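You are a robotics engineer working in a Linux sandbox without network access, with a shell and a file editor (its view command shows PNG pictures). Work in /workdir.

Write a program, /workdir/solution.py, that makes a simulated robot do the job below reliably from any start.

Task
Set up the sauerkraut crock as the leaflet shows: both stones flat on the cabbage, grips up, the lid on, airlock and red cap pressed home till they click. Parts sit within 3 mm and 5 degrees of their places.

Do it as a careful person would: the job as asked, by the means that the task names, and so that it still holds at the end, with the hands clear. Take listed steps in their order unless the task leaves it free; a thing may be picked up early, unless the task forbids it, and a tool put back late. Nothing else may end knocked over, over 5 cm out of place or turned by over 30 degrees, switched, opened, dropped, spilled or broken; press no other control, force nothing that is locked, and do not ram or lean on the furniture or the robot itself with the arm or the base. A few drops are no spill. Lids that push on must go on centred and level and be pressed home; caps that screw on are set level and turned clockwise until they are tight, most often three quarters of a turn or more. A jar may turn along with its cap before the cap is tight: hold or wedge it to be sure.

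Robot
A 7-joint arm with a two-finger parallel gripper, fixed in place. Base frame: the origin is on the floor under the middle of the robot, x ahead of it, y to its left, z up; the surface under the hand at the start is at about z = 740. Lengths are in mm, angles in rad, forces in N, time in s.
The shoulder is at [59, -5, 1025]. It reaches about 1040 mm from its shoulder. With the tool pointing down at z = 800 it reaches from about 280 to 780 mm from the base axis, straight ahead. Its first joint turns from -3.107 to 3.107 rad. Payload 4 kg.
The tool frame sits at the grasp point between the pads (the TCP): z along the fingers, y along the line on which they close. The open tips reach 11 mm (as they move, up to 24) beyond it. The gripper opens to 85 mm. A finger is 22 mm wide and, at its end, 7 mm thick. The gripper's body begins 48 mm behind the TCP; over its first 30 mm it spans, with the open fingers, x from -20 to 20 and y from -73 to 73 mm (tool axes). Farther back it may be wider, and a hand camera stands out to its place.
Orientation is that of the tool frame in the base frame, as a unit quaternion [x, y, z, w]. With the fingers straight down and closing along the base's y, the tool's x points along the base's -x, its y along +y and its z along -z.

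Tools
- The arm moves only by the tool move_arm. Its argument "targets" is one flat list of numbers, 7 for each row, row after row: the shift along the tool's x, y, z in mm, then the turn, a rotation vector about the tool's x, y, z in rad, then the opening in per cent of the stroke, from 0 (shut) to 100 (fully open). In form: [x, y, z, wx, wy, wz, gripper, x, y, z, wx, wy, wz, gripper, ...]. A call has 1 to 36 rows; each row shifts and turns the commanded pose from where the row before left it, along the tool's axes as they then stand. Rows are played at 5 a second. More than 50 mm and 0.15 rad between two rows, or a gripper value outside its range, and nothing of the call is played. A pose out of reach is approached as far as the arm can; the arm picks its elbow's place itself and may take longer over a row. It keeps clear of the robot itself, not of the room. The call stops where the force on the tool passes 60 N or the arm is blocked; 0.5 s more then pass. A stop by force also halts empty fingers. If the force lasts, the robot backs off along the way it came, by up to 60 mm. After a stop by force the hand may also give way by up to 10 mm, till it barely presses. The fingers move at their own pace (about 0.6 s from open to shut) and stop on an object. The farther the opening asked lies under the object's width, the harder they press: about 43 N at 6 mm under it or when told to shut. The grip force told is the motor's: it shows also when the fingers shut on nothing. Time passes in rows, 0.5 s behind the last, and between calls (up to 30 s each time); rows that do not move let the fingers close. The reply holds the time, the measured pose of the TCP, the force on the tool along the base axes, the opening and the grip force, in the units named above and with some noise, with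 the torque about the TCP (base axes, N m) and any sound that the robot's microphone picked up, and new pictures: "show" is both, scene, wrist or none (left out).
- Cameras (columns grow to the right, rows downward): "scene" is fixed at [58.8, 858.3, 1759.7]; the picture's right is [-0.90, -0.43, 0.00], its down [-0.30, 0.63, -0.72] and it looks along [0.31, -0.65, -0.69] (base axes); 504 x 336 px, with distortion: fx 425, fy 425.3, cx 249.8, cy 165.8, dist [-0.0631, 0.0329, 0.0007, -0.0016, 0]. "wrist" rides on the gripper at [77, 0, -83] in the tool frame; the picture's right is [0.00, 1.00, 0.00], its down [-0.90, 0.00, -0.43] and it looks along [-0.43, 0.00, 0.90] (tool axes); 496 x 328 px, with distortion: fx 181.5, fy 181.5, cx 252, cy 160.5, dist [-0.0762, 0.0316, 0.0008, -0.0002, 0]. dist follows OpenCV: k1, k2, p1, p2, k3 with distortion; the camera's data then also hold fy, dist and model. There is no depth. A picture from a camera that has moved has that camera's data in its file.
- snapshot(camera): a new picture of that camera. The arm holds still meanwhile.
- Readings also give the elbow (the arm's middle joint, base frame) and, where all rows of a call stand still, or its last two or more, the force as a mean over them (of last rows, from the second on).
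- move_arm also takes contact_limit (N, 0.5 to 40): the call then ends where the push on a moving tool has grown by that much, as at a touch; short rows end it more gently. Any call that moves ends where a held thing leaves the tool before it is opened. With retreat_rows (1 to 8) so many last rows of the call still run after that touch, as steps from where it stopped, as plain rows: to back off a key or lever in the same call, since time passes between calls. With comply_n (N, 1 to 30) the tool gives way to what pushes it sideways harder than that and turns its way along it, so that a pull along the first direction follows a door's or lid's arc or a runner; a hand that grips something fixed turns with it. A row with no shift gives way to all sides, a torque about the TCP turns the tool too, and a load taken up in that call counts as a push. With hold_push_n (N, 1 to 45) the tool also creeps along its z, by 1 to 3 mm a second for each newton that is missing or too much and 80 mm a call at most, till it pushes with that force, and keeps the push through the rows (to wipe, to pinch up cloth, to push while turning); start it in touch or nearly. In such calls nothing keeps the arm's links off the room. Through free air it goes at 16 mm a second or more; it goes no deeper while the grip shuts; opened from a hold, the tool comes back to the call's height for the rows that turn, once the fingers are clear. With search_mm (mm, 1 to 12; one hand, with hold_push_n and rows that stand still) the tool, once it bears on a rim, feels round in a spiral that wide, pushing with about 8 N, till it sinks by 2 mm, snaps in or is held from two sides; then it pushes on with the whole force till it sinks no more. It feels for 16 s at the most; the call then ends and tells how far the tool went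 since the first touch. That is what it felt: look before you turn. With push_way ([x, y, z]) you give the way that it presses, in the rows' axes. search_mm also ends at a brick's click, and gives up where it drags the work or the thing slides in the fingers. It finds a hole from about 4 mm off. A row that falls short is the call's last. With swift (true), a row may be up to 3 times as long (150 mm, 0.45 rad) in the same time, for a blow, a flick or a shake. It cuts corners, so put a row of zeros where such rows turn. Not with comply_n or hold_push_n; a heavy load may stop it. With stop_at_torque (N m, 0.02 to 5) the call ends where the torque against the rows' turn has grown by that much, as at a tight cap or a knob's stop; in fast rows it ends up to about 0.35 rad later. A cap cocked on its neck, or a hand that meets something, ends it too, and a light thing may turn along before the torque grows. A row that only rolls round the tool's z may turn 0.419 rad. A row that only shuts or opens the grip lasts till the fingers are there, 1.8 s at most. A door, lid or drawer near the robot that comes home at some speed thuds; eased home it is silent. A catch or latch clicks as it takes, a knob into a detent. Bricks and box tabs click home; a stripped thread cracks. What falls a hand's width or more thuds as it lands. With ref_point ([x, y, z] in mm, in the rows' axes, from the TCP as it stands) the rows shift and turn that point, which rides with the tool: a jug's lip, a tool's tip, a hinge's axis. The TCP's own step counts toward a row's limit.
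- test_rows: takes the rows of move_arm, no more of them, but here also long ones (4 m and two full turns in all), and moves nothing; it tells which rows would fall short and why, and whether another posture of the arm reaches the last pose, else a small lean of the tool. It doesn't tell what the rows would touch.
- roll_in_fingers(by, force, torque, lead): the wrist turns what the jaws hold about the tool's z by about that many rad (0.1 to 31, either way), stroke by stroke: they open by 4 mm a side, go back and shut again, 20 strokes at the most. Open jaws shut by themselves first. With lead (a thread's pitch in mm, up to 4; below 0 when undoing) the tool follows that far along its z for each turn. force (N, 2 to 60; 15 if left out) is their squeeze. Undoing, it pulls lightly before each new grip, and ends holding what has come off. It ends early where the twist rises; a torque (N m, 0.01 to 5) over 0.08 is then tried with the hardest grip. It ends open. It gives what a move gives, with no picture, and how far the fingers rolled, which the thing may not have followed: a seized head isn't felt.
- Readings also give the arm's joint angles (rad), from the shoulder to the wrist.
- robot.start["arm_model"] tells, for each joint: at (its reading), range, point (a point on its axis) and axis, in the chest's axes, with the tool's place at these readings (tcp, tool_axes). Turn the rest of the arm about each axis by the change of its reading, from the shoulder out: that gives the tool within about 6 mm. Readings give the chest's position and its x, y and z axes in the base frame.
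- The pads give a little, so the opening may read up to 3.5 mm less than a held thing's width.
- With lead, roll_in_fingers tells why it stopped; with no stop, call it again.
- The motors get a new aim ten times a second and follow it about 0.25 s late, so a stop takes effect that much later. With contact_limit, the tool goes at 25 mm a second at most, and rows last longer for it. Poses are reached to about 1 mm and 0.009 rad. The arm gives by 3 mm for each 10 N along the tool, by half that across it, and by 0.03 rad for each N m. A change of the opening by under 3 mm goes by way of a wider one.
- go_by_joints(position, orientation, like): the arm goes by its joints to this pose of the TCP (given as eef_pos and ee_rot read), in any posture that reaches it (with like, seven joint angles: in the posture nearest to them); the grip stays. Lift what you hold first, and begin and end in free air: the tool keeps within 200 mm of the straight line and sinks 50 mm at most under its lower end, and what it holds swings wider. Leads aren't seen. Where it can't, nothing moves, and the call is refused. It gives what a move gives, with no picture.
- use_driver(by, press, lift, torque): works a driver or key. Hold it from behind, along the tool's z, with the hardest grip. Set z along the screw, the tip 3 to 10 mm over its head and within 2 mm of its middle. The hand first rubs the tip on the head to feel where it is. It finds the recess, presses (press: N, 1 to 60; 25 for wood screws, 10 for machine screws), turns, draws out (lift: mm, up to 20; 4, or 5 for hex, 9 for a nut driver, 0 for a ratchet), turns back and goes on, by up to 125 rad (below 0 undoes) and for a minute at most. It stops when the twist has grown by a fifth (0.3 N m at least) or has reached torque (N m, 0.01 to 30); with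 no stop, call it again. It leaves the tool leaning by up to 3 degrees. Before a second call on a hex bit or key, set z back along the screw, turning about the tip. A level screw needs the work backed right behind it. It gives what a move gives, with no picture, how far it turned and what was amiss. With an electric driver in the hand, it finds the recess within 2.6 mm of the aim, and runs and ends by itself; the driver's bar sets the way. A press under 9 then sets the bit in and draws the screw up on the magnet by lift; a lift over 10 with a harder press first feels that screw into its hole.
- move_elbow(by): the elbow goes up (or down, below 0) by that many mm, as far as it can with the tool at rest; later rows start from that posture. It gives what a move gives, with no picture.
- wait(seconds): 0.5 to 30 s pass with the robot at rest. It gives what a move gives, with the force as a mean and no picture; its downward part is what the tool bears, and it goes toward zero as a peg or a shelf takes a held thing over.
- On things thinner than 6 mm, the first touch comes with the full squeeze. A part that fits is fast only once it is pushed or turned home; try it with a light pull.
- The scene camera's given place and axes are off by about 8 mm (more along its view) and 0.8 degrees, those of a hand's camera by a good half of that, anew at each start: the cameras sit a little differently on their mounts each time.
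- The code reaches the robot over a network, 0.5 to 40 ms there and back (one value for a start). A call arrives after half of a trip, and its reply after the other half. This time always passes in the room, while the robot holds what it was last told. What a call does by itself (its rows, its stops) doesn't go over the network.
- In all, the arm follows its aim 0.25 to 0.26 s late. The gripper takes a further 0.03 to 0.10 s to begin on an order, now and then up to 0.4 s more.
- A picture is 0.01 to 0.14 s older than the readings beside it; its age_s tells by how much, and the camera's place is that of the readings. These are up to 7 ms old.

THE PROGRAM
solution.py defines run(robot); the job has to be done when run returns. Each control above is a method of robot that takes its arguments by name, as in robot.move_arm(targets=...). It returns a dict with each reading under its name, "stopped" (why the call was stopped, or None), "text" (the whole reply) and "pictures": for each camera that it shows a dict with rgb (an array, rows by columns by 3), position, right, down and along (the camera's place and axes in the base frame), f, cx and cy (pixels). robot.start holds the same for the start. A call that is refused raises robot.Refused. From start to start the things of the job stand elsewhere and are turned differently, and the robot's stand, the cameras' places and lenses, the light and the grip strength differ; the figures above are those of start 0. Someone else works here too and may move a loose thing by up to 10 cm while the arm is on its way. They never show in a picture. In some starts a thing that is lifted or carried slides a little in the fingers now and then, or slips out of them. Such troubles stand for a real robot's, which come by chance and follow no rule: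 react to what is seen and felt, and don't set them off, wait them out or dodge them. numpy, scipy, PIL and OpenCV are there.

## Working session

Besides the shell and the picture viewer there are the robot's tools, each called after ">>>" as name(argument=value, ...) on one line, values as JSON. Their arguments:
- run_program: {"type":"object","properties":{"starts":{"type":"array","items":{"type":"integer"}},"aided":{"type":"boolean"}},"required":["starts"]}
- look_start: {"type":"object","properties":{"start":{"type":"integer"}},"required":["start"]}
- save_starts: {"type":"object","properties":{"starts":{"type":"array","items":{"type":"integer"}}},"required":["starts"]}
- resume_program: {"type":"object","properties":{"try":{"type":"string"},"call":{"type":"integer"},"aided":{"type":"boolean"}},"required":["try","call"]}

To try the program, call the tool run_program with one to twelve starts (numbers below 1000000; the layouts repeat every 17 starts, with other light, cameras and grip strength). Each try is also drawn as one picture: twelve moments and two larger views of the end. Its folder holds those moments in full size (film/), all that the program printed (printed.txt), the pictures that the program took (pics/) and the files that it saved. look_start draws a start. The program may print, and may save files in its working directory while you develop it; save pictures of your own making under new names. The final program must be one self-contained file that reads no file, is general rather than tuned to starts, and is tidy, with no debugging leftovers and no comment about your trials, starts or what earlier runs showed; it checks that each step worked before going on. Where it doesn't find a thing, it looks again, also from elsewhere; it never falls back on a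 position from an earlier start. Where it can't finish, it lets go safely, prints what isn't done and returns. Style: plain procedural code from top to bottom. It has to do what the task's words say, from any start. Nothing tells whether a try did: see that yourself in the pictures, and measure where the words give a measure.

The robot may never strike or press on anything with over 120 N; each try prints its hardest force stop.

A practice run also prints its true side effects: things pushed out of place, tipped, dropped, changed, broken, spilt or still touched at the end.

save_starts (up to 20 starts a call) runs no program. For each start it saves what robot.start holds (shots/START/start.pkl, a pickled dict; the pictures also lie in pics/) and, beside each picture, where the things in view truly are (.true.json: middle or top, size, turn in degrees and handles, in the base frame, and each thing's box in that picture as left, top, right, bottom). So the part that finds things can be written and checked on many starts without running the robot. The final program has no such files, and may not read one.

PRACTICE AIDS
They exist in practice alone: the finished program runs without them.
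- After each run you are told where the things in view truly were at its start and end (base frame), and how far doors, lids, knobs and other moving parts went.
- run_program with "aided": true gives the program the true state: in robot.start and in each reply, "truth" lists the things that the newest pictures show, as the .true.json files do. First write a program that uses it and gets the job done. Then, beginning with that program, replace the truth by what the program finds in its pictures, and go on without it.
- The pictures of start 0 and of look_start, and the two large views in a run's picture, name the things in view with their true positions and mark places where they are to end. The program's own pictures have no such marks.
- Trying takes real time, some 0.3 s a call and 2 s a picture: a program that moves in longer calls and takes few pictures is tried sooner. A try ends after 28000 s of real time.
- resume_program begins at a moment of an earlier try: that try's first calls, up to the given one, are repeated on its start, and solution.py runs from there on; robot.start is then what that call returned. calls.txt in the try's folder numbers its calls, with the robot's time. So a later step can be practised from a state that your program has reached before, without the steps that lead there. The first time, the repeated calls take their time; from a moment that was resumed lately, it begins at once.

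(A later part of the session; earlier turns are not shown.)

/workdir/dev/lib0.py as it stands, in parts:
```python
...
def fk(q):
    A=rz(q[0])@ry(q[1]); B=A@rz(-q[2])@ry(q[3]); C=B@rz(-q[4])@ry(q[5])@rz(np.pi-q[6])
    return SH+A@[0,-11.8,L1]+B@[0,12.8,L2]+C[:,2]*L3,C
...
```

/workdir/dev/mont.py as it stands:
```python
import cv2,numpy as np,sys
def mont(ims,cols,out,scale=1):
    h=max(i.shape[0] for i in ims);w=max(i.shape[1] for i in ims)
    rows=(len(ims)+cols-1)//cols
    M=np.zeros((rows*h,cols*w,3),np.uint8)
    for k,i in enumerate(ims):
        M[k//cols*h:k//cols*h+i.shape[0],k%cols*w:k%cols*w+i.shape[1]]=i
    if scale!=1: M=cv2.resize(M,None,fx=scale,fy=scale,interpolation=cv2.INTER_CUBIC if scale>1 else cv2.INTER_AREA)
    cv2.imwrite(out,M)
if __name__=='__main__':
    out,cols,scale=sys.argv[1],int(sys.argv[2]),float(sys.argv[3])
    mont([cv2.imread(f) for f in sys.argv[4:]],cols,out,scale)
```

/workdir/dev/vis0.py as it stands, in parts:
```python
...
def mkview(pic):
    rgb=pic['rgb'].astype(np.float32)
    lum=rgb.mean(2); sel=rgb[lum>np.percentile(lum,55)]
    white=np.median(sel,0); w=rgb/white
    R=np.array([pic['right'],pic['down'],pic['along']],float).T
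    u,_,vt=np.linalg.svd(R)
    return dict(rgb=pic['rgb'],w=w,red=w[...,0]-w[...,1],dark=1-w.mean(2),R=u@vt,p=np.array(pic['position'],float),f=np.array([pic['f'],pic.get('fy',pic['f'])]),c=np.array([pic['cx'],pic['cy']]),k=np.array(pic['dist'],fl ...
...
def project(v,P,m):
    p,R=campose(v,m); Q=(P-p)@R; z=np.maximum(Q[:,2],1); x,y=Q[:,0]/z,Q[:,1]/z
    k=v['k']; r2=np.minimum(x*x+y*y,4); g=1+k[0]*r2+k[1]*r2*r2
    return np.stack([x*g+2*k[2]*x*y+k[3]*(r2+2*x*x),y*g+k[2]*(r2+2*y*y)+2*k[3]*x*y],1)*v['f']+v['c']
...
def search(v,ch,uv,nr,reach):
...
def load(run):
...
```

View /workdir/viz/a.png

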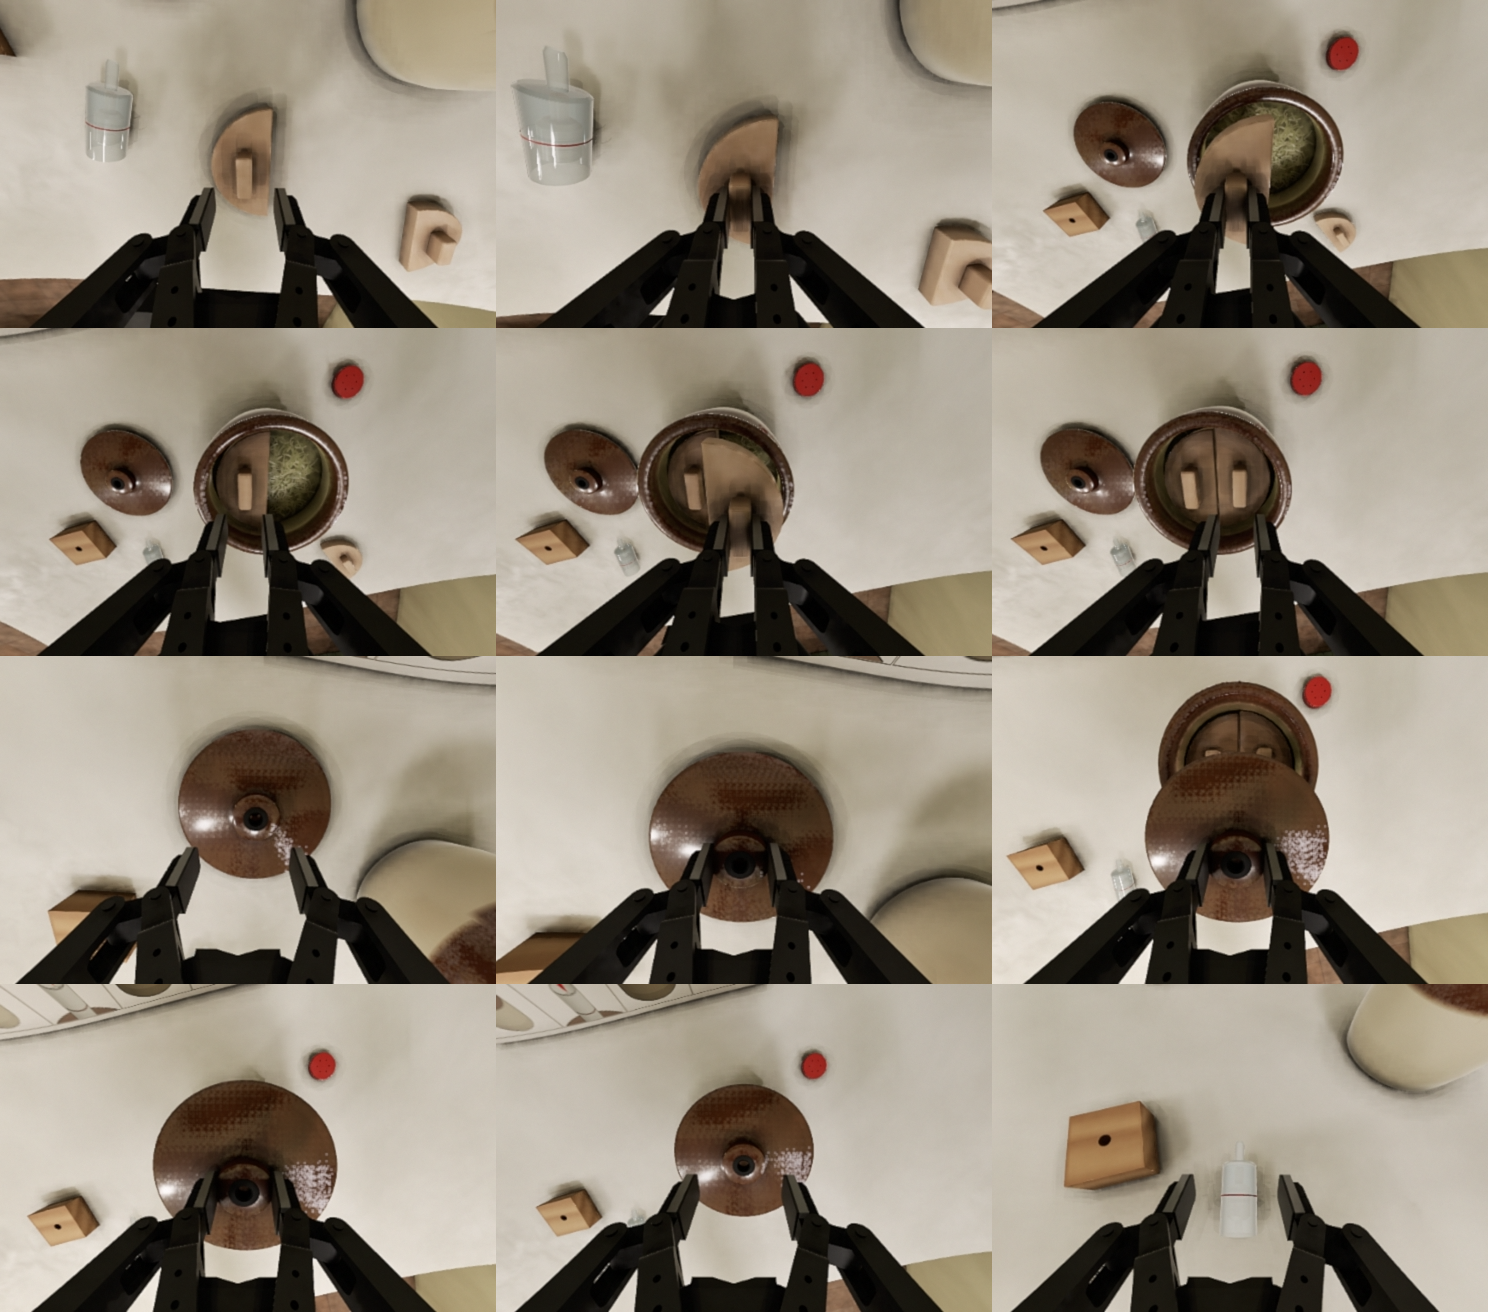

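View /workdir/viz/b.png

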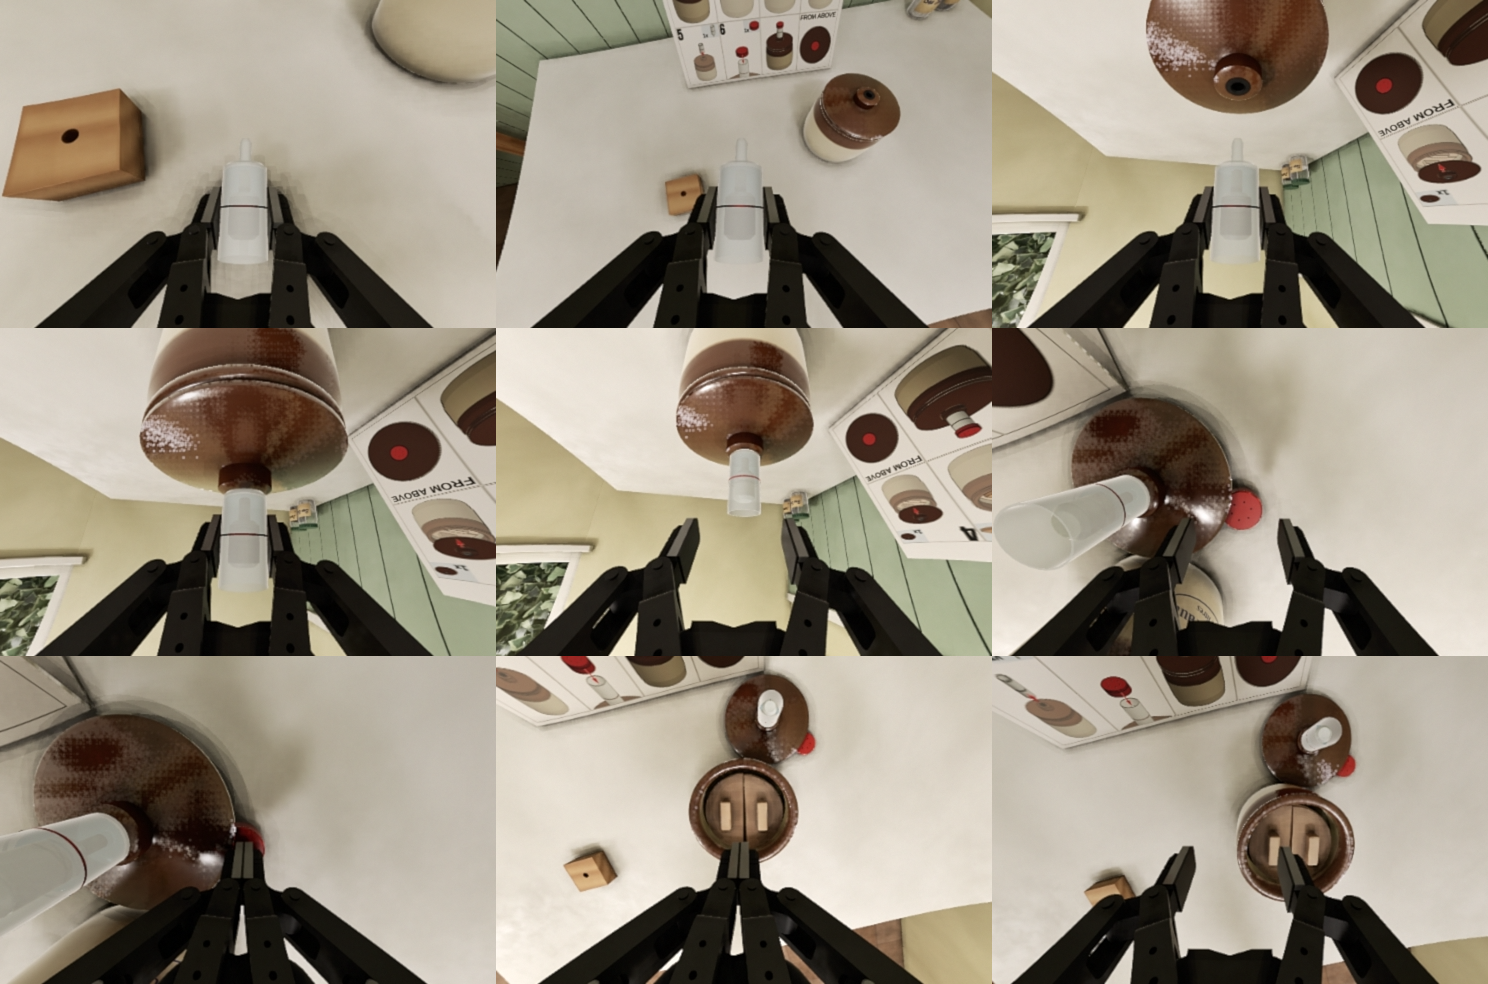

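```bash
cd /workdir
python3 - <<'E'
import pickle,sys,cv2,numpy as np
sys.path.insert(0,'dev')
from mont import mont
ims=[]
for s in range(8):
    p=pickle.load(open(f'shots/{s}/start.pkl','rb'))['pictures']['wrist']
    im=(255*(p['rgb'][190:300,100:230,::-1]/255.)**.6).astype(np.uint8)
    ims.append(cv2.resize(im,None,fx=3,fy=3,interpolation=cv2.INTER_CUBIC))
    print(s,p['f'],p['fy'],p['cx'],p['cy'],p['dist'],p['rgb'].shape)
mont(ims,4,'viz/a.png',1)
E
```

```text
0 181.5 181.5 252.0 160.5 [-0.0762  0.0316  0.0008 -0.0002  0.    ] (328, 496, 3)
1 181.5 181.5 252.0 160.5 [-0.0762  0.0316  0.0008 -0.0002  0.    ] (328, 496, 3)
2 181.5 181.5 252.0 160.5 [-0.0762  0.0316  0.0008 -0.0002  0.    ] (328, 496, 3)
3 181.5 181.5 252.0 160.5 [-0.0762  0.0316  0.0008 -0.0002  0.    ] (328, 496, 3)
4 181.5 181.5 252.0 160.5 [-0.0762  0.0316  0.0008 -0.0002  0.    ] (328, 496, 3)
5 181.5 181.5 252.0 160.5 [-0.0762  0.0316  0.0008 -0.0002  0.    ] (328, 496, 3)
6 181.5 181.5 252.0 160.5 [-0.0762  0.0316  0.0008 -0.0002  0.    ] (328, 496, 3)
7 181.5 181.5 252.0 160.5 [-0.0762  0.0316  0.0008 -0.0002  0.    ] (328, 496, 3)
```

View /workdir/viz/a.png

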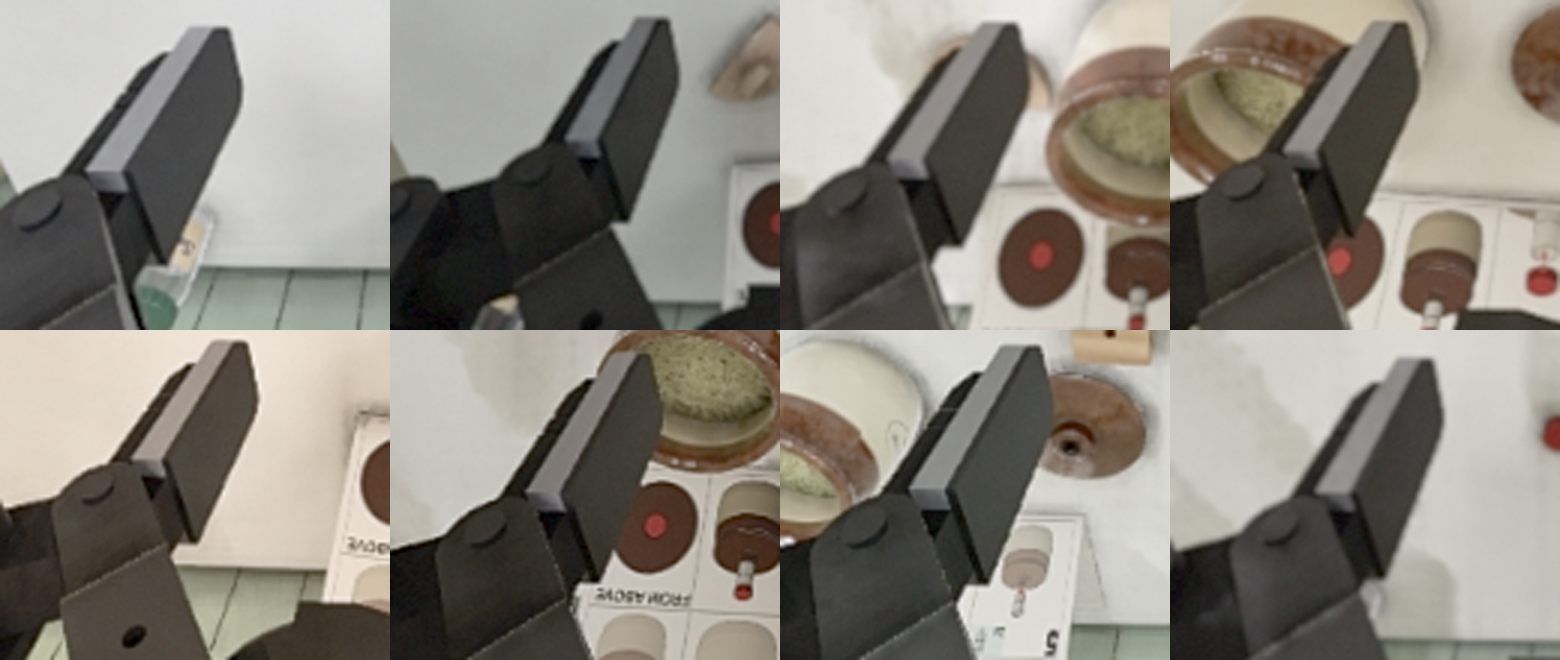

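```bash
cd /workdir; cat > dev/f1.py <<'E'
import sys; sys.path.insert(0,'dev')
from vis0 import *
from mont import mont
def toolview(pic,r):
    v=mkview(pic); Rt=Ro.from_quat(r['ee_rot']).as_matrix()
    return v,Rt
def pad_edges(w,g):
    # g: dy, thickness, dz tip, half width
    y=w/2+g[0]; t=11+g[2]; h=11+g[3]; o=y+7+g[1]; out=[]
    for s in (1,-1):
        for a,b,n in (((h,y+1,t),(h,o-1,t),6),((h-2,y,t),(-h+3,y,t),10),((-h,y,t-3),(-h,y,t-33),12),((h,o,t-1.5),(h,o,t-7),4)):
            a=np.array(a)*[1,s,1];b=np.array(b)*[1,s,1]
            out.append((np.linspace(a,b,n),np.linspace(a,b,n)+(b-a)*.01,np.tile([0,s*(y+3.5),t-10],(n,1))))
    return [np.concatenate(q) for q in zip(*out)]
def calib(v,w,g=np.zeros(4),sr=.3):
    best=None
    P,Q,I=pad_edges(w,g)
    gx=cv2.GaussianBlur(v['dark'],(0,0),1)
    def geom(m):
        uv=project(v,P,m); tg=project(v,Q,m)-uv; tg/=np.linalg.norm(tg,axis=1)[:,None]; nr=np.c_[tg[:,1],-tg[:,0]]
        nr*=np.sign(((uv-project(v,I,m))*nr).sum(1))[:,None]
        return uv,nr
    sc=[]
    G=np.mgrid[-12:13:1.5,-12:13:1.5,-12:13:1.5].reshape(3,-1).T
    uv,nr=geom(np.zeros(6))
    for m in G:
        uv=project(v,P,np.r_[m,0,0,0])
        f=lambda u:map_coordinates(gx,u.T[::-1],order=1)
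        sc.append(np.minimum(f(uv-2*nr)-f(uv+2*nr),.3).mean())
    m=np.r_[G[np.argmax(sc)],0,0,0]; sig=np.array([8,8,8,sr*1.75,sr*1.75,.9])
    for reach in (4,3,2,2,2):
        uv,nr=geom(m); off,ok=search(v,'dark',uv,nr,reach)
        J=np.stack([((project(v,P,m+e*.01)-uv)*nr).sum(1)/.01 for e in np.eye(6)],1)[ok]; r=off[ok]; d=np.zeros(6)
        for it in range(6):
            wt=1/(1+((r-J@d)/(.2*reach))**2)/.7**2
            d=np.linalg.solve(J.T@(J*wt[:,None])+np.diag(1/sig**2),J.T@(wt*r)-m/sig**2)
        m=m+d
    uv,nr=geom(m); off,ok=search(v,'dark',uv,nr,2)
    return m,off,ok,uv
def intool(r):
    v=mkview(r['pictures']['wrist']); Rt=Ro.from_quat(r['ee_rot']).as_matrix()
    v['p']=Rt.T@(v['p']-r['eef_pos']); v['R']=Rt.T@v['R']; return v
if __name__=='__main__':
    O=[];ims=[];Ms=[]
    for s in range(17):
        r=pickle.load(open(f'shots/{s}/start.pkl','rb')); v=intool(r)
        m,off,ok,uv=calib(v,r['opening'])
        print(s,r['opening'],v['p'],m,np.median(np.abs(off[ok])),ok.sum()); O.append(np.where(ok,off,np.nan)); Ms.append(m)
        im=cv2.resize(v['rgb'][190:290,110:390,::-1],None,fx=3,fy=3,interpolation=cv2.INTER_CUBIC)
        for u in (uv-[110,190]+.5)*3-.5: cv2.circle(im,(int(u[0]*16),int(u[1]*16)),14,(0,255,0),-1,cv2.LINE_AA,4)
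        ims.append(im)
    print(np.nanmedian(O,0).reshape(2,-1)); print(np.mean(Ms,0),np.std(Ms,0))
    mont(ims[:8],2,'viz/a.png')
E
python3 dev/f1.py
```

```text
0 85.1 [ 76.4   0.8 -83.3] [ 2.65 -2.6   5.34  0.18 -0.02 -0.25] 0.2955580800771713 63
1 85.0 [ 75.9  -0.4 -83.8] [-1.84 -4.62 -7.17  0.15 -0.15 -0.67] 0.41930432617664337 63
2 85.3 [ 76.03  -0.25 -83.45] [ 3.61 -2.61  0.61  0.11  0.1   0.07] 0.1662151962518692 63
3 85.0 [ 77.8  -0.6 -83.4] [ 6.06 -1.88 -2.73  0.14  0.04 -0.38] 0.2102373093366623 64
4 85.3 [ 78.1  -0.7 -83.5] [ 6.1  -0.36 -7.63  0.04 -0.04 -0.31] 0.14995454251766205 62
5 85.2 [ 77.5    1.14 -83.5 ] [-2.91 -1.06  2.04 -0.09  0.04  0.09] 0.14275208115577698 53
6 85.4 [ 76.2  -0.6 -83.4] [-3.5  -0.4   7.5   0.27 -0.09 -0.68] 0.4093884006142616 64
7 85.3 [ 76.5  -1.  -83.5] [-0.31 -5.09 -0.23  0.18 -0.14 -0.89] 0.5288232322782278 60
8 85.4 [ 77.03   1.1  -83.65] [ 0.44 -3.77  2.72  0.15 -0.16 -0.81] 0.2660027742385864 64
9 85.3 [ 75.73  -0.25 -83.95] [-0.66  1.92 -5.05  0.06  0.05 -0.16] 0.1141834631562233 56
10 85.4 [ 76.4  -1.1 -83.3] [ 3.64 -3.19  6.28  0.03  0.11 -0.29] 0.1325126439332962 59
11 85.3 [ 76.4  -0.8 -83.4] [ 0.43  0.85  1.96  0.01 -0.07 -0.06] 0.19693562388420105 60
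12 85.5 [ 76.8   1.2 -83.9] [-2.14  3.2   6.78  0.19 -0.    0.01] 0.3212510272860527 64
13 85.1 [ 77.7   0.2 -83.4] [ 2.04  0.08 -4.98  0.01  0.01 -0.39] 0.12584086135029793 54
14 85.1 [ 78.   -0.4 -83.8] [-0.74  1.48  3.84  0.13  0.07 -0.1 ] 0.24379006028175354 64
15 85.3 [ 77.3  -0.7 -83.6] [-1.6  -3.9  -3.63  0.16  0.05 -0.  ] 0.2125561535358429 63
16 85.1 [ 75.9   0.3 -83.3] [ 2.85 -1.84 -3.36  0.11 -0.11 -0.97] 0.3611527234315872 61
[[-1.65 -2.   -2.   -2.   -2.   -2.   -0.28  0.04  0.21  0.12  0.11  0.16  0.13  0.17  0.12 -0.12 -0.31 -0.1  -0.15 -0.09 -0.13 -0.09 -0.2  -0.13 -0.14 -0.14 -0.12 -0.2  -0.83 -0.55 -0.55 -0.56]
 [-2.   -2.   -2.   -2.   -2.   -2.   -0.26  0.09  0.16  0.18  0.16  0.18  0.16  0.1   0.1  -0.1  -0.36 -0.24 -0.29 -0.24 -0.19 -0.25 -0.21 -0.14 -0.15 -0.13 -0.1  -0.07 -1.41 -0.58 -0.58 -0.55]]
[ 0.83 -1.4   0.13  0.11 -0.02 -0.34] [2.87 2.33 4.8  0.09 0.09 0.34]
```

View /workdir/viz/a.png

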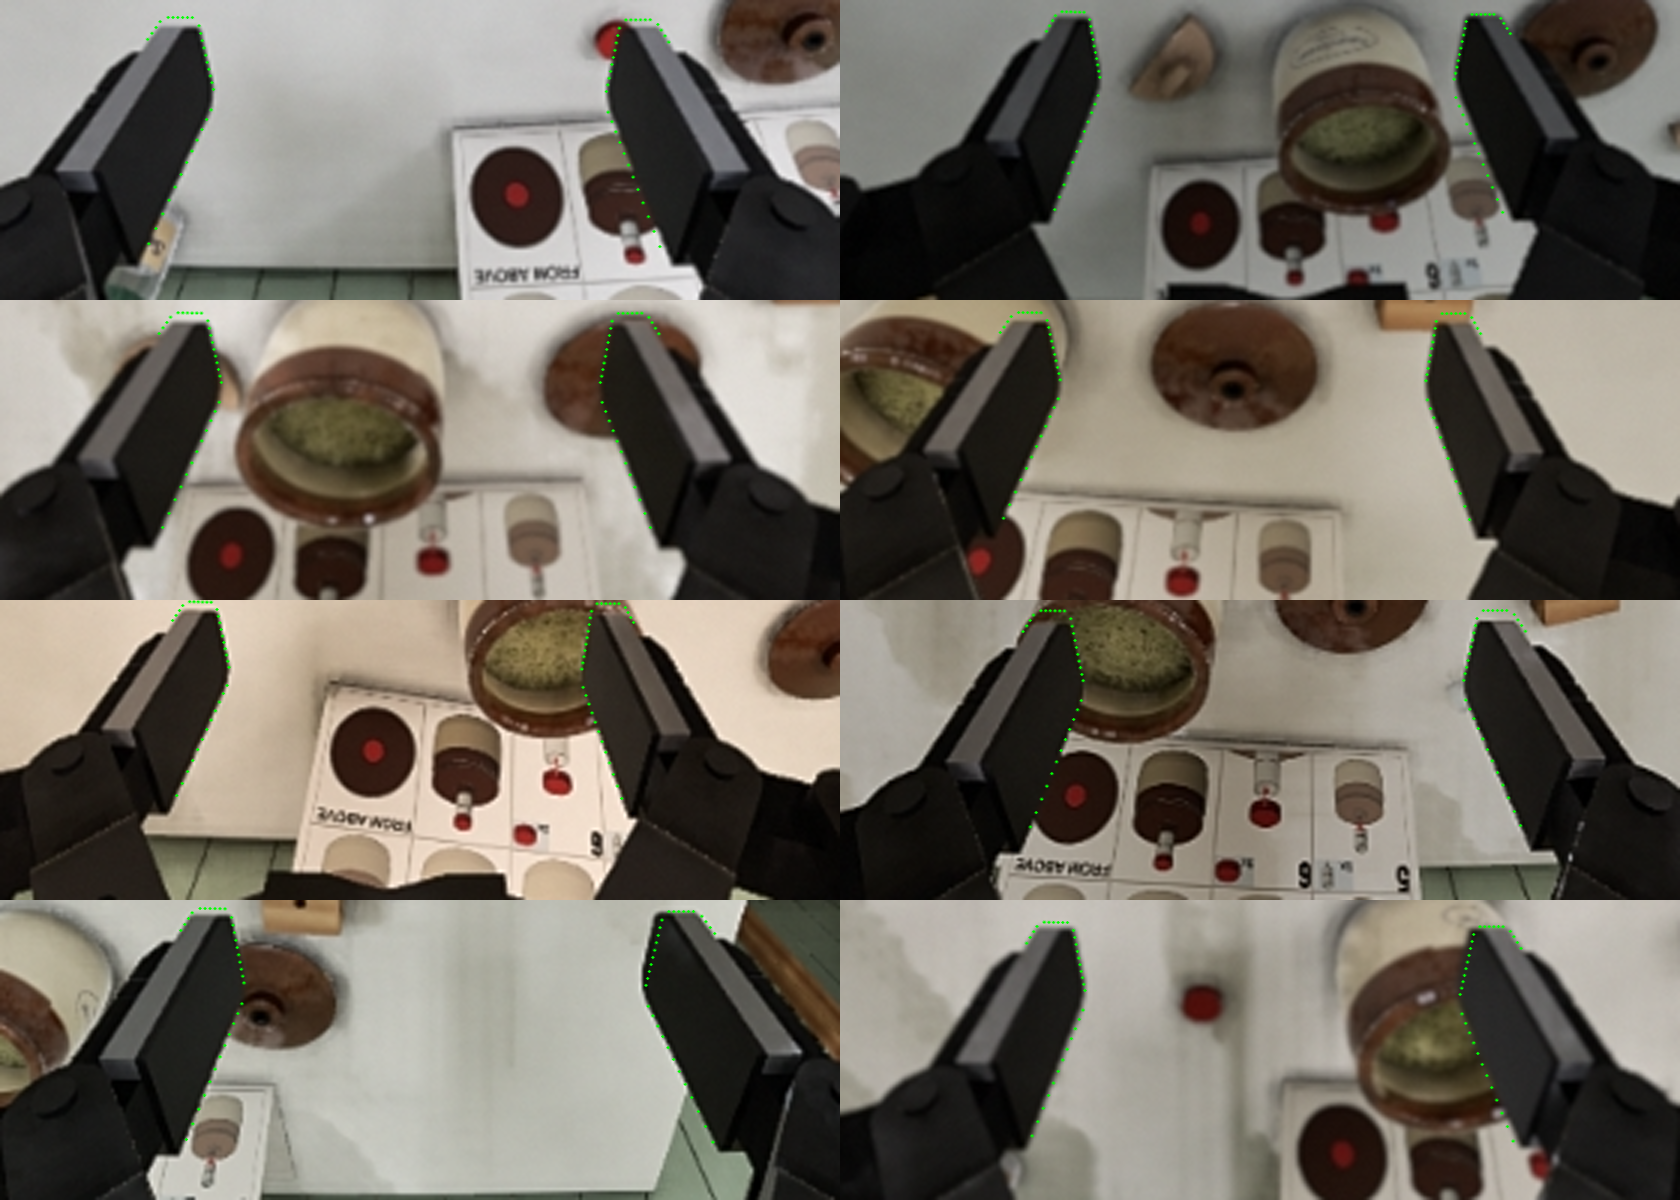

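```bash
cd /workdir; cat > dev/f2.py <<'E'
import sys; sys.path.insert(0,'dev')
from f1 import *
from lib0 import fk
for run in ('003_start4','004_start1','005_start7','006_start9','007_start3'):
    L=[r for r in pickle.load(open(f'runs/{run}/log.pkl','rb')) if 'wrist' in r['pictures']]
    V=[intool(r) for r in L]
    P=np.array([v['p'] for v in V]); A=np.array([Ro.from_matrix(v['R']@V[0]['R'].T).as_rotvec() for v in V])*57.3
    print(run,P[0],P.mean(0),P.std(0),A.mean(0),A.std(0),Ro.from_matrix(V[0]['R']).as_euler('xyz',degrees=True))
    D=np.array([r['eef_pos']-fk(np.array(r['joint angles']))[0] for r in L]); print('   eef-fk',D.mean(0),D.std(0), L[3]['ee_rot'])
    Rs=[Ro.from_quat(r['ee_rot']).as_matrix() for r in L]
    Dw=np.array([r['pictures']['wrist']['position']-(r['eef_pos']+R@[77,0,-83.5]) for r,R in zip(L,Rs)]); print('   world offset',Dw.mean(0),Dw.std(0))
E
python3 dev/f2.py
```

```text
003_start4 [ 78.1  -0.7 -83.5] [ 78.01  -0.78 -83.56] [0.18 0.15 0.16] [-0.03  0.01 -0.03] [0.04 0.04 0.04] [-25.47  -0.04  89.99]
   eef-fk [0.17 0.2  0.07] [0.27 0.41 0.31] [0.0, 1.0, 0.0, -0.002]
   world offset [-1.   -0.78  0.06] [0.17 0.15 0.16]
004_start1 [ 75.9  -0.4 -83.8] [ 76.79   0.16 -83.17] [0.94 0.89 0.44] [-0.03  0.05 -0.04] [0.07 0.06 0.06] [-25.56  -0.02  90.08]
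   eef-fk [ 0.07  0.44 -0.13] [0.38 0.35 0.52] [0.793, 0.434, 0.376, -0.204]
   world offset [ 1.17 -0.65  0.14] [0.33 0.34 0.16]
005_start7 [ 76.5  -1.  -83.5] [ 76.73  -0.2  -83.34] [0.68 0.66 0.49] [-0.07  0.09  0.01] [0.07 0.08 0.05] [-25.56  -0.08  89.95]
   eef-fk [-0.12  0.09 -0.07] [0.5  0.55 0.43] [-0.381, 0.844, 0.156, 0.344]
   world offset [ 0.52 -0.88  0.14] [0.2  0.35 0.2 ]
006_start9 [ 75.73  -0.25 -83.95] [ 76.63  -0.07 -83.13] [0.85 0.88 0.42] [0.01 0.06 0.04] [0.08 0.09 0.08] [-25.57   0.    89.93]
   eef-fk [-0.01  0.14 -0.06] [0.33 0.55 0.39] [-0.463, 0.86, -0.116, -0.181]
   world offset [1.31 0.13 0.19] [0.21 0.33 0.16]
007_start3 [ 77.8  -0.6 -83.4] [ 76.11   0.74 -83.51] [0.53 0.52 0.33] [ 0.19 -0.07  0.02] [0.06 0.06 0.06] [-25.47   0.11  90.09]
   eef-fk [ 0.09  0.44 -0.1 ] [0.38 0.44 0.37] [0.998, 0.055, -0.001, 0.004]
   world offset [-1.13 -0.73 -0.01] [0.25 0.23 0.29]
```

```bash
cd /workdir; cat > dev/f3.py <<'E'
import sys; sys.path.insert(0,'dev')
from f1 import *
import itertools
def hand_boxes(w):
    y=w/2; t=24-13*(w/85)**2.3
    side=[(-11,11,y,y+7,t-38,t),(-8,8,y+7,y+11,t-38,t-9),(-15,15,y,y+20,t-50,t-37),(-19,19,y*.8,y+32,t-64,t-47),(-20,20,y*.3,66+y/6,-92,t-58)]
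    side+= [(a,b,-d,-c,e,f) for a,b,c,d,e,f in side]
    return np.array(side+[(-38,38,-45,45,-145,-66),(-48,48,-48,48,-360,-140),(20,108,-30,30,-125,-62),(20,95,-48,48,-200,-125)],float)
def corners(b): return np.array(list(itertools.product(b[:2],b[2:4],b[4:])))
def drawbox(im,v,b,T,m,sc,col=(0,255,0)):
    C=corners(b)@T[0].T+T[1]
    for i,j in itertools.combinations(range(8),2):
        if bin(i^j).count('1')==1:
            u=(project(v,np.linspace(C[i],C[j],8),m)+.5)*sc-.5
            cv2.polylines(im,[(u*16).astype(np.int32)],False,col,1,cv2.LINE_AA,4)
ims=[]
L=pickle.load(open('runs/009_start3/log.pkl','rb'))
for r in [L[1],L[7],L[24],L[26]]+[pickle.load(open(f'shots/{s}/start.pkl','rb')) for s in (8,2,12,9)]:
    v=mkview(r['pictures']['scene']); T=(Ro.from_quat(r['ee_rot']).as_matrix(),np.array(r['eef_pos']))
    im=cv2.resize((255*(v['rgb'][...,::-1]/255.)**.7).astype(np.uint8),None,fx=3,fy=3,interpolation=cv2.INTER_CUBIC)
    for b in hand_boxes(r['opening'])[10:]: drawbox(im,v,b,T,np.zeros(6),3)
    c=(project(v,np.array([T[1]+T[0]@[0,0,-110]]),np.zeros(6))[0]*3).astype(int)
    ims.append(cv2.copyMakeBorder(im,300,300,300,300,0)[c[1]+80:c[1]+520,c[0]+100:c[0]+500])
mont(ims,4,'viz/a.png')
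ims=[]
m=calib(intool(L[0]),85)[0]
L7=pickle.load(open('runs/007_start3/log.pkl','rb'))
for r in [L[0],L[19],L[23],L7[5]]:
    v=intool(r); im=cv2.resize((255*(v['rgb'][...,::-1]/255.)**.5).astype(np.uint8),None,fx=1.6,fy=1.6,interpolation=cv2.INTER_CUBIC)
    for b in hand_boxes(r['opening'])[:5]: drawbox(im,v,b,(np.eye(3),0),m,1.6)
    ims.append(im[250:])
mont(ims,2,'viz/b.png')
E
python3 dev/f3.py
```

```text
(no output)
```

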